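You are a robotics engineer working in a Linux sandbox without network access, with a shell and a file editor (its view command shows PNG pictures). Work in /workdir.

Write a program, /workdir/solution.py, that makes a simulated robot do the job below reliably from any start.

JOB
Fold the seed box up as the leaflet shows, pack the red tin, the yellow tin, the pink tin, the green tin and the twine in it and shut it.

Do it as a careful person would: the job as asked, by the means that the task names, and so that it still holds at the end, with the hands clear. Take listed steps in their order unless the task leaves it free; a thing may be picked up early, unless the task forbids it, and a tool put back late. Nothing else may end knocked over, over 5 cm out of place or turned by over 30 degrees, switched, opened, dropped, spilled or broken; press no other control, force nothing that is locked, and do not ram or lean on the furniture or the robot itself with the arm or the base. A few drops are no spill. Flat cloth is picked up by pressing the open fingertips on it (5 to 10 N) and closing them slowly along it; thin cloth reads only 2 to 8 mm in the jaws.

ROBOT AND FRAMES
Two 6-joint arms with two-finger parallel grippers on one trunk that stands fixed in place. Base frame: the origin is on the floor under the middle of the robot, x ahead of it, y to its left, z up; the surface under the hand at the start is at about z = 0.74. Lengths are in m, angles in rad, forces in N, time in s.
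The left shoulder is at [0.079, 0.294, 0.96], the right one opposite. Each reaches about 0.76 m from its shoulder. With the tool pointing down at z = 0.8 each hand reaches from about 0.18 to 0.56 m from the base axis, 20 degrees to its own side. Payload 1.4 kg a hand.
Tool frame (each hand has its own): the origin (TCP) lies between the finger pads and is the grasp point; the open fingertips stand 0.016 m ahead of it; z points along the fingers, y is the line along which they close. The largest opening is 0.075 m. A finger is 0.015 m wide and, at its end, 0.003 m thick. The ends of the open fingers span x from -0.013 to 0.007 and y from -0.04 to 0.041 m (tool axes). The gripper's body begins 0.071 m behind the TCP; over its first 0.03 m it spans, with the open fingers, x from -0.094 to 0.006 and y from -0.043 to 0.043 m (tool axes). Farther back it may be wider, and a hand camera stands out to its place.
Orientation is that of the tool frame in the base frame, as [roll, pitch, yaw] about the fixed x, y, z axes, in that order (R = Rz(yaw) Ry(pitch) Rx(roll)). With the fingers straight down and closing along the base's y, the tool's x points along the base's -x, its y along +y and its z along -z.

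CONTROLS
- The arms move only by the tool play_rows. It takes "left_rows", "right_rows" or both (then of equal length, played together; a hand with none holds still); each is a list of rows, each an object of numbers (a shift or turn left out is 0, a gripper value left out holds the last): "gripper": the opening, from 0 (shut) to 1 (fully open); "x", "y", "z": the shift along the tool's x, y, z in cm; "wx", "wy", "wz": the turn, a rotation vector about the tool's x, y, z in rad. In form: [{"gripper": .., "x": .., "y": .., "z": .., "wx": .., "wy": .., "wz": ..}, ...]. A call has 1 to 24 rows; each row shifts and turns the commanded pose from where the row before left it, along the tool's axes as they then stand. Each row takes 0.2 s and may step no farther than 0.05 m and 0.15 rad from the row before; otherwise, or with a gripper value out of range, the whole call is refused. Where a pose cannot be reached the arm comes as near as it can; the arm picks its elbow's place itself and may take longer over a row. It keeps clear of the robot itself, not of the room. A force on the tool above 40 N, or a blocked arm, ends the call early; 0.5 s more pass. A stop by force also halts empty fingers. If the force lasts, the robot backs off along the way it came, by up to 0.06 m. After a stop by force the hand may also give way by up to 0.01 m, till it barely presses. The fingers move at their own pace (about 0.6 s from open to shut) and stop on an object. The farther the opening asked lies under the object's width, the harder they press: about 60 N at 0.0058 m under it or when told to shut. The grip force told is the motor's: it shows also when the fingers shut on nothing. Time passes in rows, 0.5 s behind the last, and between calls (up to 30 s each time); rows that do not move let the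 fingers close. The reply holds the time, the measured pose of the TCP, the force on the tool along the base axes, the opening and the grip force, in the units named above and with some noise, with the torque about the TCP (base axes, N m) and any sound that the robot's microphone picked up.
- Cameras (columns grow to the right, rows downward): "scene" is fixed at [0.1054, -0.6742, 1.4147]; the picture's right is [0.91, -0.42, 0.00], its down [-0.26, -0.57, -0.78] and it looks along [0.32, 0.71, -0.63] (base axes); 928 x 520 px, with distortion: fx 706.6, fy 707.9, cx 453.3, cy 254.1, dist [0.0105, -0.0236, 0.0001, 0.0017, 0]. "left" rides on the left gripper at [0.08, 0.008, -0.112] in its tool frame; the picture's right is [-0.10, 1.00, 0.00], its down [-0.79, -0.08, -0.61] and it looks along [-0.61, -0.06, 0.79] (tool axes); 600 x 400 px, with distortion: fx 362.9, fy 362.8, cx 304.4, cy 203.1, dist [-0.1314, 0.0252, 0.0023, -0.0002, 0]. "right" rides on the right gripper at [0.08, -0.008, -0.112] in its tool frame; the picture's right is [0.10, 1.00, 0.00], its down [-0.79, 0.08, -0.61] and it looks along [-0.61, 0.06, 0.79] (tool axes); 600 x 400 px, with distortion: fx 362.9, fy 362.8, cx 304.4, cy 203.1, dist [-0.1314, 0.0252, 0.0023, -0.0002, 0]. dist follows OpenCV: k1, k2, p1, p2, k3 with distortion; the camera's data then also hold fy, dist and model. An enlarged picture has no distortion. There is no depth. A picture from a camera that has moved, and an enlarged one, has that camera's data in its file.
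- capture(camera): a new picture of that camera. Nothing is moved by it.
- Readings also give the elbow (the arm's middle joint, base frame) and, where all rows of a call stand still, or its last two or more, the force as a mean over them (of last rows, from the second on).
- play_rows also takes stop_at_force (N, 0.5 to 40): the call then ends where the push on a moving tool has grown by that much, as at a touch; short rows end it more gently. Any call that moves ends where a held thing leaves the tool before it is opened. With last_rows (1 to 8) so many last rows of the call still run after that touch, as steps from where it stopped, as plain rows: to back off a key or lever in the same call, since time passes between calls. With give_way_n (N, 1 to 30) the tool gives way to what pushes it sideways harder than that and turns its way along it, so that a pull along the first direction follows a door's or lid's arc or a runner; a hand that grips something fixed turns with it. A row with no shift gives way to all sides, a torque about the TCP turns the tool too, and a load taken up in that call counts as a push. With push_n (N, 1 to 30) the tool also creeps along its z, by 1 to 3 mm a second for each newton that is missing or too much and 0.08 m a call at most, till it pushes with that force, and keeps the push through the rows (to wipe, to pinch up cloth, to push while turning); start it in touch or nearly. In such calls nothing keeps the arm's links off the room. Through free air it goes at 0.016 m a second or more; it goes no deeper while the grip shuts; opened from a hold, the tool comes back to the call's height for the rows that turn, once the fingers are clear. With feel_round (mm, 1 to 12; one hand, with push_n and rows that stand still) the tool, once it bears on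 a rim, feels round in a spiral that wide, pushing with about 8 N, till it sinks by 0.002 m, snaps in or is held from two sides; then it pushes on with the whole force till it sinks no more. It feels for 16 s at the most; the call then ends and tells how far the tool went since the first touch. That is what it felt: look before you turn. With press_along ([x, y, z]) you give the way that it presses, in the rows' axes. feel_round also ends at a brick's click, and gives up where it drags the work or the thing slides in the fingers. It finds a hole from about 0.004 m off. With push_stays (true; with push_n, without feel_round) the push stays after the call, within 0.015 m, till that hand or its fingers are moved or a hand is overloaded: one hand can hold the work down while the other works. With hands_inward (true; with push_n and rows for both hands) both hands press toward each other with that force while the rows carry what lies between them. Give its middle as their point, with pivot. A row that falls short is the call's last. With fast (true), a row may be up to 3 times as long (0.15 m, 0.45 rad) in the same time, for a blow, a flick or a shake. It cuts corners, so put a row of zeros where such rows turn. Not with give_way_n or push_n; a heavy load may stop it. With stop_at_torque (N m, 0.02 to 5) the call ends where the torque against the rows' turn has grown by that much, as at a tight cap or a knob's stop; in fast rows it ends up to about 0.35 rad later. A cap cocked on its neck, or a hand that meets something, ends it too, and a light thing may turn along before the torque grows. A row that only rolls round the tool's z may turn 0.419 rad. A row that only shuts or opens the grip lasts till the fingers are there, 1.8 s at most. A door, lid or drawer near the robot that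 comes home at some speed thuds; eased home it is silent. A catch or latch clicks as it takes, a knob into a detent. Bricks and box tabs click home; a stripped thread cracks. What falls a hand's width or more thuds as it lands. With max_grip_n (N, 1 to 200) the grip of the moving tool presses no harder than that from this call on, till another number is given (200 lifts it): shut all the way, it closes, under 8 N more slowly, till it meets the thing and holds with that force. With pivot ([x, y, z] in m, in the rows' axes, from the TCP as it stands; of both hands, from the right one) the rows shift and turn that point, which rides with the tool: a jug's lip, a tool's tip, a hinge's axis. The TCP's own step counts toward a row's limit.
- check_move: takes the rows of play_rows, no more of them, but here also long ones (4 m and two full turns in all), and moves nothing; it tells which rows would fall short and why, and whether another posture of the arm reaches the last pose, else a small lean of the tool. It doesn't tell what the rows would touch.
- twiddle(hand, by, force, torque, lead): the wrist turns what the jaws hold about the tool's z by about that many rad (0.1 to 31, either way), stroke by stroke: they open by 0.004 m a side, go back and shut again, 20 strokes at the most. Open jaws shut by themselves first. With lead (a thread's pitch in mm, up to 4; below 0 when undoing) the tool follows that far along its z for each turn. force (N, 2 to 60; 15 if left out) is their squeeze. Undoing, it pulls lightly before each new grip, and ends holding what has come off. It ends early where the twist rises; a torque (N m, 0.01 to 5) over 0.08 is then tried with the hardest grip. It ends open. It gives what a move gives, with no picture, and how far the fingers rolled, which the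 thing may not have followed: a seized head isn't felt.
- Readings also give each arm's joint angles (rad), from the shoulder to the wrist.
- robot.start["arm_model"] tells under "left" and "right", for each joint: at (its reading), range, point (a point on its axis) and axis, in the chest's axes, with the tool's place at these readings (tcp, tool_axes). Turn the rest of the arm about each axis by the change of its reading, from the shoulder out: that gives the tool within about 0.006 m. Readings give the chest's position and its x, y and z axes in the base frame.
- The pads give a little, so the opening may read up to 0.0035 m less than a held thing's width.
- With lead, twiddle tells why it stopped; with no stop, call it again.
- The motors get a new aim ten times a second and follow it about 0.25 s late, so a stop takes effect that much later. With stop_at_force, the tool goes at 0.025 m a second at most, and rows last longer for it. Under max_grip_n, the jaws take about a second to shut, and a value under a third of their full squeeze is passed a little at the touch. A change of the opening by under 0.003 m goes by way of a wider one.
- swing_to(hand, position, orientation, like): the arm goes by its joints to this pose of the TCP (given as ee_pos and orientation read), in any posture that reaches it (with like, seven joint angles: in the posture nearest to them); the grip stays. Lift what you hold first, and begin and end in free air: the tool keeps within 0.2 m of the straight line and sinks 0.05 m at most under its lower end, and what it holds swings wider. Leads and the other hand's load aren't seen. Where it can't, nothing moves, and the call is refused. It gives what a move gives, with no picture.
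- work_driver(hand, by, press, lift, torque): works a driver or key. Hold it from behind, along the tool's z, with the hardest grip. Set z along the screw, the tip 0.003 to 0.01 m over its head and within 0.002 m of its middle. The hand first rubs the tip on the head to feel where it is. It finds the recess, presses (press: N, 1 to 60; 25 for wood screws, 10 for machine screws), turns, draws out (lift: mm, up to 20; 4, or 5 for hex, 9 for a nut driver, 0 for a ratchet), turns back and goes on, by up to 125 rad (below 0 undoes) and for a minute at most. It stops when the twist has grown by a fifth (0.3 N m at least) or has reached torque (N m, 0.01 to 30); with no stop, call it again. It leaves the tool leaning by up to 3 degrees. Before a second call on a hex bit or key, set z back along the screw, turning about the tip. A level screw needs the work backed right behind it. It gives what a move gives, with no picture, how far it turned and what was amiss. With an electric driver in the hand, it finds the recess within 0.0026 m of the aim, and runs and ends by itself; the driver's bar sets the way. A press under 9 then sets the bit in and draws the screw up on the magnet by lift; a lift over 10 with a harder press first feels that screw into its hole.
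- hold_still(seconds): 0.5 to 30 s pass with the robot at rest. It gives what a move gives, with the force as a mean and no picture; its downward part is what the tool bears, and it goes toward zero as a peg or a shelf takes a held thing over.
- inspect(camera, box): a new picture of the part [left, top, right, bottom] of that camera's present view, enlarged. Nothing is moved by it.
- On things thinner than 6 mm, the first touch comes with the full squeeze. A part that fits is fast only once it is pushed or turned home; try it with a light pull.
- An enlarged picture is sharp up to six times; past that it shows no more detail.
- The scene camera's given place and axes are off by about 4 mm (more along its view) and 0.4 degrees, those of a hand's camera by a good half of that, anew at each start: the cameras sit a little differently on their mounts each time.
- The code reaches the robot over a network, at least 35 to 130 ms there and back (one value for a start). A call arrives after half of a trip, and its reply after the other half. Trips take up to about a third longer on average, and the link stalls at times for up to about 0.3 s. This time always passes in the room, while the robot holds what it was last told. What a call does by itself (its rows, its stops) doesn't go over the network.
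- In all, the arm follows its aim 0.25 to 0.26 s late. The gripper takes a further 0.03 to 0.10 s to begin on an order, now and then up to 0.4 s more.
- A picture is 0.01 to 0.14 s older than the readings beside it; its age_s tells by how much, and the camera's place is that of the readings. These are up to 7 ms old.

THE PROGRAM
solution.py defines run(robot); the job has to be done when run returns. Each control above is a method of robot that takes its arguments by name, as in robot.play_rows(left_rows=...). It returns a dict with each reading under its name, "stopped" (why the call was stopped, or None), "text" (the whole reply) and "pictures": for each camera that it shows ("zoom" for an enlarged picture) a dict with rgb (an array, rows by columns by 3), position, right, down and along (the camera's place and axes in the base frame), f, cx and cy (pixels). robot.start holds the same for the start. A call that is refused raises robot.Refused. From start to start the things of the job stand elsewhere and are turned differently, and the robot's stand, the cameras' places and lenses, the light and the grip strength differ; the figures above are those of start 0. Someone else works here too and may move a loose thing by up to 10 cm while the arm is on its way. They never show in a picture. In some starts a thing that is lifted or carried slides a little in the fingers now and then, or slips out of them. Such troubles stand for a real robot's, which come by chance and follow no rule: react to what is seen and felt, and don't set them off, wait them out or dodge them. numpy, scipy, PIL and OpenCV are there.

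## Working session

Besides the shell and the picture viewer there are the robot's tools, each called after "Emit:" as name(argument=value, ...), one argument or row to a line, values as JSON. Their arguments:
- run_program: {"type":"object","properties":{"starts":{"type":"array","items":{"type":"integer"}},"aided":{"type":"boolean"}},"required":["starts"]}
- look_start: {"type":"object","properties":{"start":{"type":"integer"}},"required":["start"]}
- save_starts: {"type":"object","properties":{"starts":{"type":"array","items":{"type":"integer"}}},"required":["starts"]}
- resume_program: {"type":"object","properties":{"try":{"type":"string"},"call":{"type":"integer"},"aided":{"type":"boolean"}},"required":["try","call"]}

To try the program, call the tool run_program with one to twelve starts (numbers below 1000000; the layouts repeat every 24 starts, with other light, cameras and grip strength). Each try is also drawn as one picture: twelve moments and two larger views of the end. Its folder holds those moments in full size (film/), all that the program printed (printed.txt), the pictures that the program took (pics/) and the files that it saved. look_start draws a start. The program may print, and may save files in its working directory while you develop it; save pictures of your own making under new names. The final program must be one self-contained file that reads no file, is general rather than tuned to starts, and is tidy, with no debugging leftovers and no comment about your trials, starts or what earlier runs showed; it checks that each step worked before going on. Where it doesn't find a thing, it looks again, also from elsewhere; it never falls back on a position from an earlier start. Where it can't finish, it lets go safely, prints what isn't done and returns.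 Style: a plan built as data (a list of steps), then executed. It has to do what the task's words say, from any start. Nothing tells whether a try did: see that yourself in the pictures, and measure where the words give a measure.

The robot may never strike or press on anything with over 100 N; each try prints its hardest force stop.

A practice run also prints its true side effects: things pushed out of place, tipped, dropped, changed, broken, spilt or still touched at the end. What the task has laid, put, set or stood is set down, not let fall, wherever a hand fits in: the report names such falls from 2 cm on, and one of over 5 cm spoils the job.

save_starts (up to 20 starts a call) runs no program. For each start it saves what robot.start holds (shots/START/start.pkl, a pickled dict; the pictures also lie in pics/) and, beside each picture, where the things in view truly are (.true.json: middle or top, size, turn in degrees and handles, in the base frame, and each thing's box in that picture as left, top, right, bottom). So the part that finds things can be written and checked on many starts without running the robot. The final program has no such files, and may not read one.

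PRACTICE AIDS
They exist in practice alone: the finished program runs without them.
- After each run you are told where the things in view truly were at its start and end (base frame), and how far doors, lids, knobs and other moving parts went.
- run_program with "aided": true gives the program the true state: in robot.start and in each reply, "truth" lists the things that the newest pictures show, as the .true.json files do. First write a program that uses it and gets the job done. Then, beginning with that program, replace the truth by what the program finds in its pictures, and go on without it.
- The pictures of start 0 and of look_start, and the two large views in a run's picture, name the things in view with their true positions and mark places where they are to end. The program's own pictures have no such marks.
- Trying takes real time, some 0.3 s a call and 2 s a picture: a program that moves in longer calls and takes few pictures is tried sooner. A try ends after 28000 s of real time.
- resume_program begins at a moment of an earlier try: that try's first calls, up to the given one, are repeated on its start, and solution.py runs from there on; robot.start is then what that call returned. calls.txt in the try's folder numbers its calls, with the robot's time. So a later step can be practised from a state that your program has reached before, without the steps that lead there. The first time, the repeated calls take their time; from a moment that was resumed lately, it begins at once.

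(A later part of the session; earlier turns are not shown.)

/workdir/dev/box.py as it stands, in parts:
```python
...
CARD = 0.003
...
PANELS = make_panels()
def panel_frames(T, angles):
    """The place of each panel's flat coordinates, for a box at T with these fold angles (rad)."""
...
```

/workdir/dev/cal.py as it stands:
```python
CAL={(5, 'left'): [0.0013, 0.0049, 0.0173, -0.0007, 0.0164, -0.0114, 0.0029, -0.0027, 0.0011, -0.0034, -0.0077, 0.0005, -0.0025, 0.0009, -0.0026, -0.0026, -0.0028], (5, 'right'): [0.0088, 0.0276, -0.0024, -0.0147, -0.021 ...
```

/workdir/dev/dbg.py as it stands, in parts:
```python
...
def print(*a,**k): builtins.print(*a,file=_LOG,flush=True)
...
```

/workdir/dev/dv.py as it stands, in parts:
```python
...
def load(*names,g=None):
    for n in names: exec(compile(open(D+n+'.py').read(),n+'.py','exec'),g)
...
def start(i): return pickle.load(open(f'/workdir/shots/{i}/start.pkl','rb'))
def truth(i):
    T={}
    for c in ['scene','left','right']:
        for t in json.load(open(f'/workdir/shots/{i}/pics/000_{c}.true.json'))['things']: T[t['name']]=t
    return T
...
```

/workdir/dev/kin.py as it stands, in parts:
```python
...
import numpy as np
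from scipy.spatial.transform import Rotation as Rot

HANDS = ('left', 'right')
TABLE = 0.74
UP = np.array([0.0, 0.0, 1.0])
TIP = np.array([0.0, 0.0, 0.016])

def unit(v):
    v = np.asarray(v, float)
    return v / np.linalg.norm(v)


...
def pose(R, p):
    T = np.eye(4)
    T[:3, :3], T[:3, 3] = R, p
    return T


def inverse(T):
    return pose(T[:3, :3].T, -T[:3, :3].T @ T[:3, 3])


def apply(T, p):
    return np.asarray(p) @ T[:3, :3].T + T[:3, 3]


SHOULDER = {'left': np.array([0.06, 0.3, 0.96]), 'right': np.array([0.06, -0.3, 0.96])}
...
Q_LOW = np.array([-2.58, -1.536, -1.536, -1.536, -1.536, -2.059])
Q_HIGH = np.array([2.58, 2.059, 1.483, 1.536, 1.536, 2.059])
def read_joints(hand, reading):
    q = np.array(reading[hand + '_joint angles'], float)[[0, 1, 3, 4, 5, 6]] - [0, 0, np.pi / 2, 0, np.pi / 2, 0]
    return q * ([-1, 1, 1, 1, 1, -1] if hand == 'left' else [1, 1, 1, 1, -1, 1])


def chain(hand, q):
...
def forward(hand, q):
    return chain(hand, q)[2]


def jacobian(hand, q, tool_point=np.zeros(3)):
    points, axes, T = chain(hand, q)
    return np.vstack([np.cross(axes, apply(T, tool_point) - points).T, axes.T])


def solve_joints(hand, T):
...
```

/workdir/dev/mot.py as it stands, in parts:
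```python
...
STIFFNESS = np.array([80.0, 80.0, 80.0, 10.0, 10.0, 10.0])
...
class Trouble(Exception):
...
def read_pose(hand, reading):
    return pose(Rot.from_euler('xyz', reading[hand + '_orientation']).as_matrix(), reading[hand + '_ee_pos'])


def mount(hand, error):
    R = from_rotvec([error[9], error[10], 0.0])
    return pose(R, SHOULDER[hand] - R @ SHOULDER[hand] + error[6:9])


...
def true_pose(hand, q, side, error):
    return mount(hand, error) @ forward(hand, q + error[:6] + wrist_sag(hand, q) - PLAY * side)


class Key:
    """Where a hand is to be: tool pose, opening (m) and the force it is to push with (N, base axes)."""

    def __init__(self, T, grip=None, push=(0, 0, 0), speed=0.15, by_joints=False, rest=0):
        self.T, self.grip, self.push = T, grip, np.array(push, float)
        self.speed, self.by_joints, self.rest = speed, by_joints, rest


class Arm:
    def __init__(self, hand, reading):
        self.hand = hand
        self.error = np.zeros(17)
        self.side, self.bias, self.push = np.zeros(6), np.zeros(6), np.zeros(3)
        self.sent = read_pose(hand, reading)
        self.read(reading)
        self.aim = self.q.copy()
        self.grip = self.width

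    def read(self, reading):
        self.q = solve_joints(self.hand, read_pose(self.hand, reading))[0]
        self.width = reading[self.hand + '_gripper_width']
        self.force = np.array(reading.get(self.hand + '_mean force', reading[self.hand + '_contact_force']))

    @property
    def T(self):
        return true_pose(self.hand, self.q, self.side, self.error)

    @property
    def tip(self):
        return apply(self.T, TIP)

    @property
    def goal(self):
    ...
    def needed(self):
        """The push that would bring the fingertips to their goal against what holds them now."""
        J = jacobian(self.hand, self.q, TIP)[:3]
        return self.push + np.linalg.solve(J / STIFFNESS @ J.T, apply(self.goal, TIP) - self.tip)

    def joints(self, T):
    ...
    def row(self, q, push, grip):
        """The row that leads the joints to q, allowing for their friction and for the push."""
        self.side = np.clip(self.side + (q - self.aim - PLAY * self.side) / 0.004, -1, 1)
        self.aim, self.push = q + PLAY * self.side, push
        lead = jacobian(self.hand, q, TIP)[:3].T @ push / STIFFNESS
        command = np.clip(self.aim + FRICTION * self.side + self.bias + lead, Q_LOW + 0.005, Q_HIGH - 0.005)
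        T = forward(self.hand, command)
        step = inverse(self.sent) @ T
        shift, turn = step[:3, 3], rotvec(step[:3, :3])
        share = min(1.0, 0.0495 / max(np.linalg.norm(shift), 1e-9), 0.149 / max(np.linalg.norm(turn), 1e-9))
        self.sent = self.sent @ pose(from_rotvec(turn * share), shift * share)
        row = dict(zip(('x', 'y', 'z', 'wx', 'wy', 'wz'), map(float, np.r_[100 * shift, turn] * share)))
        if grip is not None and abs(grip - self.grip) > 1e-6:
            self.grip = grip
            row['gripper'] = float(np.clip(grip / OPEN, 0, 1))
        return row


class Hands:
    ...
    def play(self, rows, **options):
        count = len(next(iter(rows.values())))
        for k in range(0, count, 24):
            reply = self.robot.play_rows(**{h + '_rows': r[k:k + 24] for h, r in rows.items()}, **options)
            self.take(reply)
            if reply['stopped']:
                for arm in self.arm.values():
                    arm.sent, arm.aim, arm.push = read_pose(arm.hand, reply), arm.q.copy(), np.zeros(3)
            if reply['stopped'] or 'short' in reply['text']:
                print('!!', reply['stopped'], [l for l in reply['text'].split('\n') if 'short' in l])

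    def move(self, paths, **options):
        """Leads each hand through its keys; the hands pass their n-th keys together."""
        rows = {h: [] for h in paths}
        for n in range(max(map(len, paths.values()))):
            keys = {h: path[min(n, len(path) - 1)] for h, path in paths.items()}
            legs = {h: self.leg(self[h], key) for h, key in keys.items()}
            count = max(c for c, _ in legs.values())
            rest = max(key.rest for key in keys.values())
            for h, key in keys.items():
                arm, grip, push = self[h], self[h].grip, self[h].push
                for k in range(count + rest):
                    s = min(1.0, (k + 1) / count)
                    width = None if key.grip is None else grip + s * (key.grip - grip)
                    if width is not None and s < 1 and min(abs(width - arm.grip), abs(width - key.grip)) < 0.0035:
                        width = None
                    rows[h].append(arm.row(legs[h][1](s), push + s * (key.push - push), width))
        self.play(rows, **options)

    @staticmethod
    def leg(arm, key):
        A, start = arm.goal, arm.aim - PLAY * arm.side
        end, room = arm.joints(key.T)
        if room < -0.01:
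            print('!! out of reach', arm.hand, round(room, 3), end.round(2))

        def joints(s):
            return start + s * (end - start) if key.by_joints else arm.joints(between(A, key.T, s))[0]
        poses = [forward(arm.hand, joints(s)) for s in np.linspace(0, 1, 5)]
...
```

View /tmp/a.png

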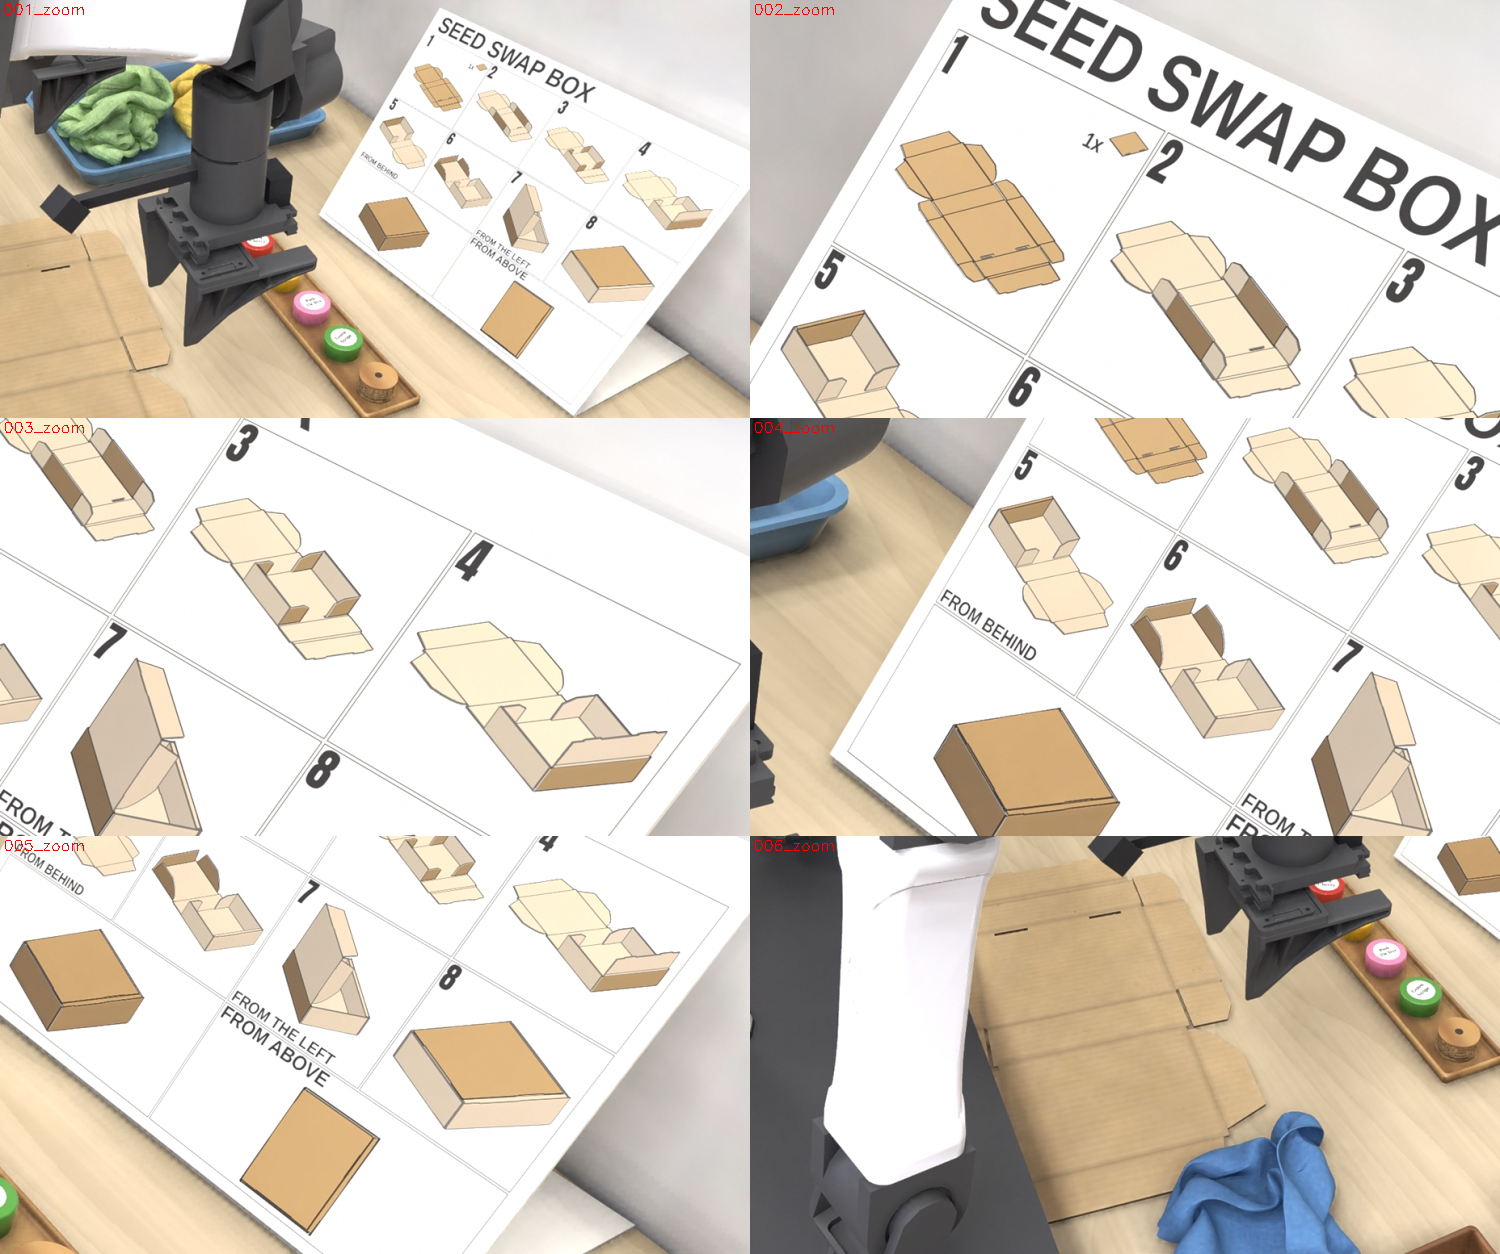

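```bash
cd /workdir/dev; mkdir -p old; mv e[1-8].py mot0.py old_*.py cal.py log.pkl old/; python3 - <<'E'
import re
s=open('mot.py').read()
s=s.replace('''    """Where a hand is to be: tool pose, opening (m) and the force it is to push with (N, base axes)."""

    def __init__(self, T, grip=None, push=(0, 0, 0), speed=0.15, by_joints=False, rest=0):
        self.T, self.grip, self.push = T, grip, np.array(push, float)
''','''    """Where a hand is to be: tool pose, opening (m), and the force (N, base axes) that a point of it is to push with."""

    def __init__(self, T, grip=None, push=(0, 0, 0), point=TIP, speed=0.15, by_joints=False, rest=0):
        self.T, self.grip, self.push, self.point = T, grip, np.array(push, float), np.array(point, float)
''')
s=s.replace('''np.zeros(6), np.zeros(6), np.zeros(3)
        self.sent''','''np.zeros(6), np.zeros(6), np.zeros(3)
        self.point = TIP
        self.sent''')
s=s.replace('''        J = jacobian(self.hand, self.q, TIP)[:3]
        return self.push + np.linalg.solve(J / STIFFNESS @ J.T, apply(self.goal, TIP) - self.tip)
''','''        J = jacobian(self.hand, self.q, self.point)[:3]
        return self.push + np.linalg.solve(J / STIFFNESS @ J.T, apply(self.goal, self.point) - apply(self.T, self.point))
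''')
s=s.replace("lead = jacobian(self.hand, q, TIP)[:3].T","lead = jacobian(self.hand, q, self.point)[:3].T")
s=s.replace('''                arm, grip, push = self[h], self[h].grip, self[h].push
''','''                arm, grip, push, point = self[h], self[h].grip, self[h].push, self[h].point
''')
s=s.replace('''                    rows[h].append(arm.row(''','''                    arm.point = point + s * (key.point - point)
                    rows[h].append(arm.row(''')
s=s.replace('''            if reply['stopped']:
                for arm in self.arm.values():
                    arm.sent, arm.aim, arm.push = read_pose(arm.hand, reply), arm.q.copy(), np.zeros(3)
''','''            if reply['stopped']:
                for arm in self.arm.values():
                    arm.restart(reply)
''')
s=s.replace('''    @property
    def T(self):''','''    def restart(self, reading):
        self.sent, self.aim, self.push, self.bias = read_pose(self.hand, reading), self.q.copy(), np.zeros(3), np.zeros(6)

    @property
    def T(self):''')
open('mot.py','w').write(s)
E
cat > world.py <<'E'
def make_hand():
    """Balls (x, y, z, radius; tool frame, m) that cover the hand's body, and those of a finger from its pad outward."""
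    body = [(x, y, -72, 15) for x in (-80, -56, -32, -8) for y in (-32, -11, 11, 32)]
    body += [(-44, 0, z, 33) for z in (-100, -130, -160)] + [(x, 0, -123, 11) for x in range(0, 70, 16)] + [(86, 0, -121, 22)]
    levels = ((13.5, -7, 2.5), (6, -14, 3), (-3, -22, 4), (-13, -31, 6), (-24, -42, 8), (-37, -56, 11), (-52, -90, 12))
    finger = [(x, r, z, r) for z, edge, r in levels for x in np.linspace(6 - r, edge + r, 4)]
    return np.array(body) / 1000, np.array(finger) / 1000


BODY, FINGER = make_hand()
FINGER_BALLS = 2 * len(FINGER)
ROOM = 0.012


def balls(arm, q, width):
    """Centres and radii of balls that cover an arm: fingers first, then the hand's body, then the links."""
    points, _, T = chain(arm.hand, q + arm.error[:6])
    finger = FINGER + [0, width / 2, 0, 0]
    hand = np.vstack([finger, finger * [1, -1, 1, 1], BODY])
    links = [points[k] + s * (points[k + 1] - points[k]) for k in (1, 2) for s in np.linspace(0.2, 1, 5)] + [points[4]]
    centres = np.vstack([apply(T, hand[:, :3]), links])
    return apply(mount(arm.hand, arm.error), centres), np.r_[hand[:, 3], [0.05] * 5 + [0.044] * 5 + [0.04]]


def gap_between(first, second):
    return np.min(cdist(first[0], second[0]) - first[1][:, None] - second[1])


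def make_edges(outline):
    along = np.roll(outline, -1, 0) - outline
    normals = np.c_[along[:, 1], -along[:, 0]] / np.linalg.norm(along, axis=1)[:, None]
    return normals, np.sum(normals * outline, 1)


EDGES = {name: make_edges(panel[3]) for name, panel in PANELS.items()}


def beyond_outline(name, points):
    normals, offsets = EDGES[name]
    return np.max(points[..., :2] @ normals.T - offsets, -1)


class World:
    """What is known of the box and of what else stands on the table."""

    def __init__(self):
        self.box = None
        self.fold = dict.fromkeys(PANELS, 0.0)
        self.clutter = np.zeros((0, 4))

    def frames(self, **changes):
        return panel_frames(self.box, {k: np.radians(changes.get(k, a)) for k, a in self.fold.items()})

    def gap_to_box(self, shape, frames):
        centres, radii = shape
        gap = 1.0
        for name, F in frames.items():
            local = apply(inverse(F), centres)
            gap = min(gap, np.min(np.hypot(np.maximum(beyond_outline(name, local), 0), local[:, 2]) - radii))
        return gap - CARD / 2

    def gap_to_room(self, shape):
        centres, radii = shape
        plate = np.hypot(np.maximum(centres[:, 0] - 0.16, 0), np.maximum(centres[:, 2] - 0.85, 0)) - radii
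        table = (centres[:, 2] - radii)[FINGER_BALLS:] - TABLE
        gap = min(plate.min(), table.min())
        return min(gap, gap_between(shape, (self.clutter[:, :3], self.clutter[:, 3]))) if len(self.clutter) else gap


def resting_joints(hand):
    return np.array([0.45 if hand == 'left' else -0.45, -0.35, -0.05, 1.3, 0.0, 0.0])


class Router:
    """Finds ways through free air for the arms."""

    def __init__(self, hands, world):
        self.hands, self.world = hands, world

    def gap(self, arm, q, frames, other):
        shape = balls(arm, q, arm.width)
        return min(self.world.gap_to_box(shape, frames), self.world.gap_to_room(shape), gap_between(shape, other) - 0.005,
                   np.min(shape[0][:, 2] - shape[1]) - TABLE)

    def way(self, hand, start, end, other_joints):
        """Joint places that lead an arm from start to end, clear of everything; None if none is found."""
        arm, partner = self.hands[hand], self.hands[other_hand(hand)]
        frames, other = self.world.frames(), balls(partner, other_joints, partner.width)
        ends = [(forward(hand, q), self.gap(arm, q, frames, other)) for q in (start, end)]

        def free(a, b):
            for s in sorted(np.linspace(0, 1, 3 + int(np.abs((b - a) * [3, 3, 3, 2, 2, 1]).max() / 0.08)), key=lambda s: abs(s - 0.5)):
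                q = a + s * (b - a)
                place = forward(hand, q)[:3, 3]
                need = min([0.03] + [gap - 0.002 + 0.15 * np.linalg.norm(place - T[:3, 3]) for T, gap in ends])
                if self.gap(arm, q, frames, other) < need:
                    return False
            return True

        def raised(q, height):
            T = forward(hand, q)
            inward = (SHOULDER[hand] - T[:3, 3]) * [1, 1, 0]
            for share in (0, 0.1, 0.2):
                joints, room = solve_joints(hand, pose(T[:3, :3], T[:3, 3] + height * UP + share * inward))
                if room > 0:
                    return joints
            return q
        if free(start, end):
            return [end]
        lifts = [(raised(start, h), raised(end, h)) for h in (0.04, 0.09, 0.16)]
        for a, b in lifts:
            for places in ([b], [a], [a, b]):
                if all(map(free, [start] + places, places + [end])):
                    return places + [end]
        outs = [a for a, _ in lifts if free(start, a)][-1:]
        ins = [b for _, b in lifts if free(b, end)][-1:]
        chance = np.random.default_rng(0)
        for n in range(80):
            via = (start + end) / 2 + chance.random() * (resting_joints(hand) - (start + end) / 2) + chance.normal(0, 0.3, 6)
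            via = np.clip(via, Q_LOW + 0.2, Q_HIGH - 0.2)
            if solve_joints(hand, forward(hand, via))[1] > 0.1 and self.gap(arm, via, frames, other) > 0.03:
                a, b = (outs if n % 2 else []), (ins if n % 4 < 2 else [])
                if free(([start] + a)[-1], via) and free(via, (b + [end])[0]):
                    return a + [via] + b + [end]
        return None

    def go(self, **targets):
        """Brings hands to poses (None: to rest), one after the other; a hand without a target steps aside if need be."""
        goals = {h: resting_joints(h) if T is None else self.hands[h].joints(T)[0] for h, T in targets.items()}
        moves = list(goals.items())
        rests = [(h, resting_joints(h)) for h in HANDS]
        orders = [moves, moves[::-1]] + [[r] + m for r in rests for m in (moves, moves[::-1])] + [rests + moves, rests[::-1] + moves]
        for order in orders:
            places, legs = {h: self.hands[h].aim for h in HANDS}, []
            for hand, q in order:
                if np.abs(q - places[hand]).max() > 0.01:
                    legs.append((hand, self.way(hand, places[hand], q, places[other_hand(hand)])))
                    places[hand] = q
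                    if legs[-1][1] is None:
                        break
            else:
                for hand, way in legs:
                    self.hands.travel(hand, way)
                return
        raise Trouble('no free way for the arms')
E
python3 - <<'E'
s=open('/workdir/dev/kin.py').read()
s=s.replace("from scipy.spatial.transform","from scipy.spatial.distance import cdist\nfrom scipy.spatial.transform")
s=s.replace('''def unit(v):''','''def other_hand(hand):
    return HANDS[hand == 'left']


def unit(v):''')
open('/workdir/dev/kin.py','w').write(s)
s=open('/workdir/dev/mot.py').read()
s=s.replace('''    @staticmethod
    def leg(''','''    def travel(self, hand, way):
        arm = self[hand]
        arm.bias = np.zeros(6)
        self.move({hand: [Key(true_pose(hand, q, 0, arm.error), speed=0.2, by_joints=True) for q in way]})

    @staticmethod
    def leg(''')
open('/workdir/dev/mot.py','w').write(s)
E
cat old/e2.py; python3 - <<'E'
import sys; sys.path.insert(0,'/workdir/dev')
from dv import *
load('box','mot','world',g=globals())
s=start(5); print(s.keys()); print({k:(v if k!='rgb' else 0) for k,v in s['pictures']['left'].items()})
for h in HANDS: print(read_joints(h,s), forward(h,resting_joints(h)), chain(h,resting_joints(h))[0])
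for i in range(12):
    T=truth(i); print(i,[(k,v.get('centre'),v.get('size'),v.get('top_z')) for k,v in T.items() if not k.startswith('seed') and 'tin' not in k and k!='twine'])
E
```

```text
def run(robot):
    H=Hands(robot); n=10 if robot.start['left_ee_pos'][1]>0.18 else 5
    for h in HANDS: H[h].error=np.array(CAL[n,h])
    B=box_frame(.392,.126,np.radians(-19.3)) if n==10 else box_frame(.3577,.0668,np.radians(-7.6))
    def K(u,v,w,yaw,pitch=0,roll=0,f=(0,0,0),**k): return Key(B@at_tip(attitude(yaw,pitch,roll),np.array([u,v,w])/1000),push=B[:3,:3]@np.array(f,float),**k)
    if n==5: return photos(H,B)
    # right holds the floor's back part
    H.move({'right':[K(-30,-68,60,75,28,0,grip=0,by_joints=True)],'left':[K(120,40,120,-90,0,15,grip=0.07,by_joints=True)]}); rep(H,B,'over')
    H.move({'right':[K(-30,-68,8,75,28,0)],'left':[K(120,40,20,-90,0,15)]}); rep(H,B,'low'); 
    for i in range(3): H.settle(HANDS,tries=1); rep(H,B,'settle')
    H.move({'right':[K(-30,-68,1.5,75,28,0,speed=0.03),K(-30,-68,1.5,75,28,0,f=(0,0,-8),rest=1)]}); rep(H,B,'hold'); snap(H,B)
    # left: lateral stiffness with the tips pressed on the card
    H.move({'left':[K(70,60,20,-90,0,15,grip=0),K(70,60,1.5,-90,0,15,speed=0.03),K(70,60,1.5,-90,0,15,f=(0,0,-8),rest=1)]}); rep(H,B,'press',['left'])
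    for f in [(2,0,-8),(4,0,-8),(0,0,-8),(0,2,-8),(0,4,-8),(0,0,-8)]:
        H.move({'left':[K(70,60,1.5,-90,0,15,f=f,rest=2)]}); rep(H,B,f'lat {f}',['left'])
    # shut fingers lift the far side by its edge
    H.move({'left':[K(70,60,20,-90,0,15),K(158,55,20,-90,0,15),K(158,55,6,-90,0,15,speed=0.05)]}); H.settle(['left']); rep(H,B,'out',['left'])
    H.move({'left':[K(158,55,-1.5,-90,0,15,speed=0.02,f=(0,0,-1),rest=1)]}); rep(H,B,'table',['left']); snap(H,B,'left')
    H.move({'left':[K(151,55,-1.5,-90,0,15,speed=0.02,f=(-2.5,0,0),rest=1)]}); rep(H,B,'edge',['left'])
    for a in [10,20,55,45,60,75,90]:
        c,s=np.cos(np.radians(a)),np.sin(np.radians(a)); r=51.5 if a<25 else 40
        H.move({'left':[K(96.5+r*c+3+1.5*s,55,r*s-3*c,-90,0,15+a/5,speed=0.03,f=(-2.5 if a<15 else -1 if a<25 else 0,0,0))]}); rep(H,B,f'a{a}',['left'])
        if a in(20,90): snap(H,B)
    H.move({'left':[K(165,55,40,-90,0,15,speed=0.08)]}); rep(H,B,'released',['left']); snap(H,B)
    H.take(robot.hold_still(seconds=5)); rep(H,B,'5s',['left'])
    H.move({'left':[K(165,55,10,-90,0,15,speed=0.08)]})
    for a in [45,90,110,130]:
        c,s=np.cos(np.radians(a)),np.sin(np.radians(a)); r=38
        H.move({'left':[K(96.5+r*c+4.5*s,55,r*s-4.5*c,-90,0,15+a/7,speed=0.06)]}); rep(H,B,f'a{a}',['left'])
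    snap(H,B)
    H.move({'left':[K(140,55,60,-90,0,15,speed=0.08)]}); rep(H,B,'released',['left']); snap(H,B)
    H.take(robot.hold_still(seconds=5)); rep(H,B,'5s',['left'])

def photos(H,B):
    log=[]
    def shot(c):
        r=H.robot.capture(camera=c); C=inverse(read_pose(c,H.reading))@View(r['pictures'][c]).T; e=H[c].error
        log.append(dict(pic=r['pictures'][c],T=H[c].T@C@pose(from_rotvec(e[14:]),e[11:14]),L=H['left'].T,R=H['right'].T,w=(H['left'].width,H['right'].width)))
    H.move({'right':[Key(at_tip(attitude(90,35),[0.36,-0.12,0.83]),by_joints=True)],'left':[Key(at_tip(attitude(0),[0.33,0.1,0.79]),grip=0.0,by_joints=True)]})
    for yaw,pitch,roll,g in [(0,0,0,0),(0,0,0,.075),(-90,0,0,0),(-90,0,0,.075),(80,0,0,.0),(80,0,0,.075),(-45,0,0,.03),(-130,0,0,.03),(0,0,-50,0.0),(0,0,-50,0.075),(-90,35,0,.075),(-90,35,0,0)]:
        H.move({'left':[Key(at_tip(attitude(yaw,pitch,roll),[0.36,0.14,0.78]),grip=g,by_joints=True,rest=4,speed=.2)]}); shot('right')
        r=H.robot.inspect(camera='right',box=[200,60,400,194]); log[-1]['zoom']=r['pictures']['zoom']
    pickle.dump(log,open('log.pkl','wb'))
dict_keys(['stopped', 'text', 'time_s', 'left_ee_pos', 'left_orientation', 'left_contact_force', 'left_torque', 'left_gripper_width', 'left_finger_force', 'left_joint angles', 'left_elbow', 'right_ee_pos', 'right_orientation', 'right_contact_force', 'right_torque', 'right_gripper_width', 'right_finger_force', 'right_joint angles', 'right_elbow', 'chest position', 'chest axes', 'pictures', 'arm_model'])
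{'position': array([0.2743, 0.185 , 1.0645]), 'right': array([ 0.0978,  0.9952, -0.0074]), 'down': array([ 0.7859, -0.0727,  0.614 ]), 'along': array([ 0.6105, -0.0658, -0.7893]), 'f': 362.9, 'cx': 304.4, 'cy': 203.1, 'fy': 362.8, 'dist': array([-0.1314,  0.0252,  0.0023, -0.0002,  0.    ]), 'model': 'radial', 'age_s': 0.087, 'rgb': 0}
[-0.351   0.335  -0.0318  1.262  -0.0068 -0.351 ] [[-0.7053 -0.435   0.5597  0.2821]
 [-0.3407  0.9004  0.2704  0.4073]
 [-0.6216  0.     -0.7833  1.1431]
 [ 0.      0.      0.      1.    ]] [[ 0.06    0.3     0.96  ]
 [ 0.078   0.3087  0.96  ]
 [-0.0035  0.2693  1.208 ]
 [ 0.1787  0.3573  1.3587]
 [ 0.2201  0.3773  1.3007]
 [ 0.2201  0.3773  1.3007]]
[-0.543   0.082   0.1322  1.351  -0.0052 -0.539 ] [[-0.7053  0.435   0.5597  0.2821]
 [ 0.3407  0.9004 -0.2704 -0.4073]
 [-0.6216  0.     -0.7833  1.1431]
 [ 0.      0.      0.      1.    ]] [[ 0.06   -0.3     0.96  ]
 [ 0.078  -0.3087  0.96  ]
 [-0.0035 -0.2693  1.208 ]
 [ 0.1787 -0.3573  1.3587]
 [ 0.2201 -0.3773  1.3007]
 [ 0.2201 -0.3773  1.3007]]
0 [('hand towel', [0.34, -0.266, 0.76], None, 0.815)]
1 [('red sock', [0.397, -0.365, 0.765], None, 0.802), ('dark wooden tray', [0.328, -0.365, 0.76], [0.2, 0.28, 0.04], None)]
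2 []
3 []
4 [('red sock', [0.397, -0.365, 0.765], None, 0.802), ('dark wooden tray', [0.328, -0.365, 0.76], [0.2, 0.28, 0.04], None), ('hand towel', [0.34, -0.166, 0.76], None, 0.815)]
5 [('red sock', [0.314, -0.519, 0.767], None, 0.825), ('dark wooden tray', [0.378, -0.515, 0.76], [0.2, 0.28, 0.04], None)]
6 [('hand towel', [0.34, -0.267, 0.76], None, 0.815)]
7 []
8 [('red sock', [0.314, -0.519, 0.767], None, 0.825)]
9 [('red sock', [0.397, -0.365, 0.765], None, 0.802), ('dark wooden tray', [0.328, -0.365, 0.76], [0.2, 0.28, 0.04], None)]
10 [('hand towel', [0.39, -0.267, 0.76], None, 0.815)]
11 [('hand towel', [0.34, -0.367, 0.76], None, 0.815)]
```

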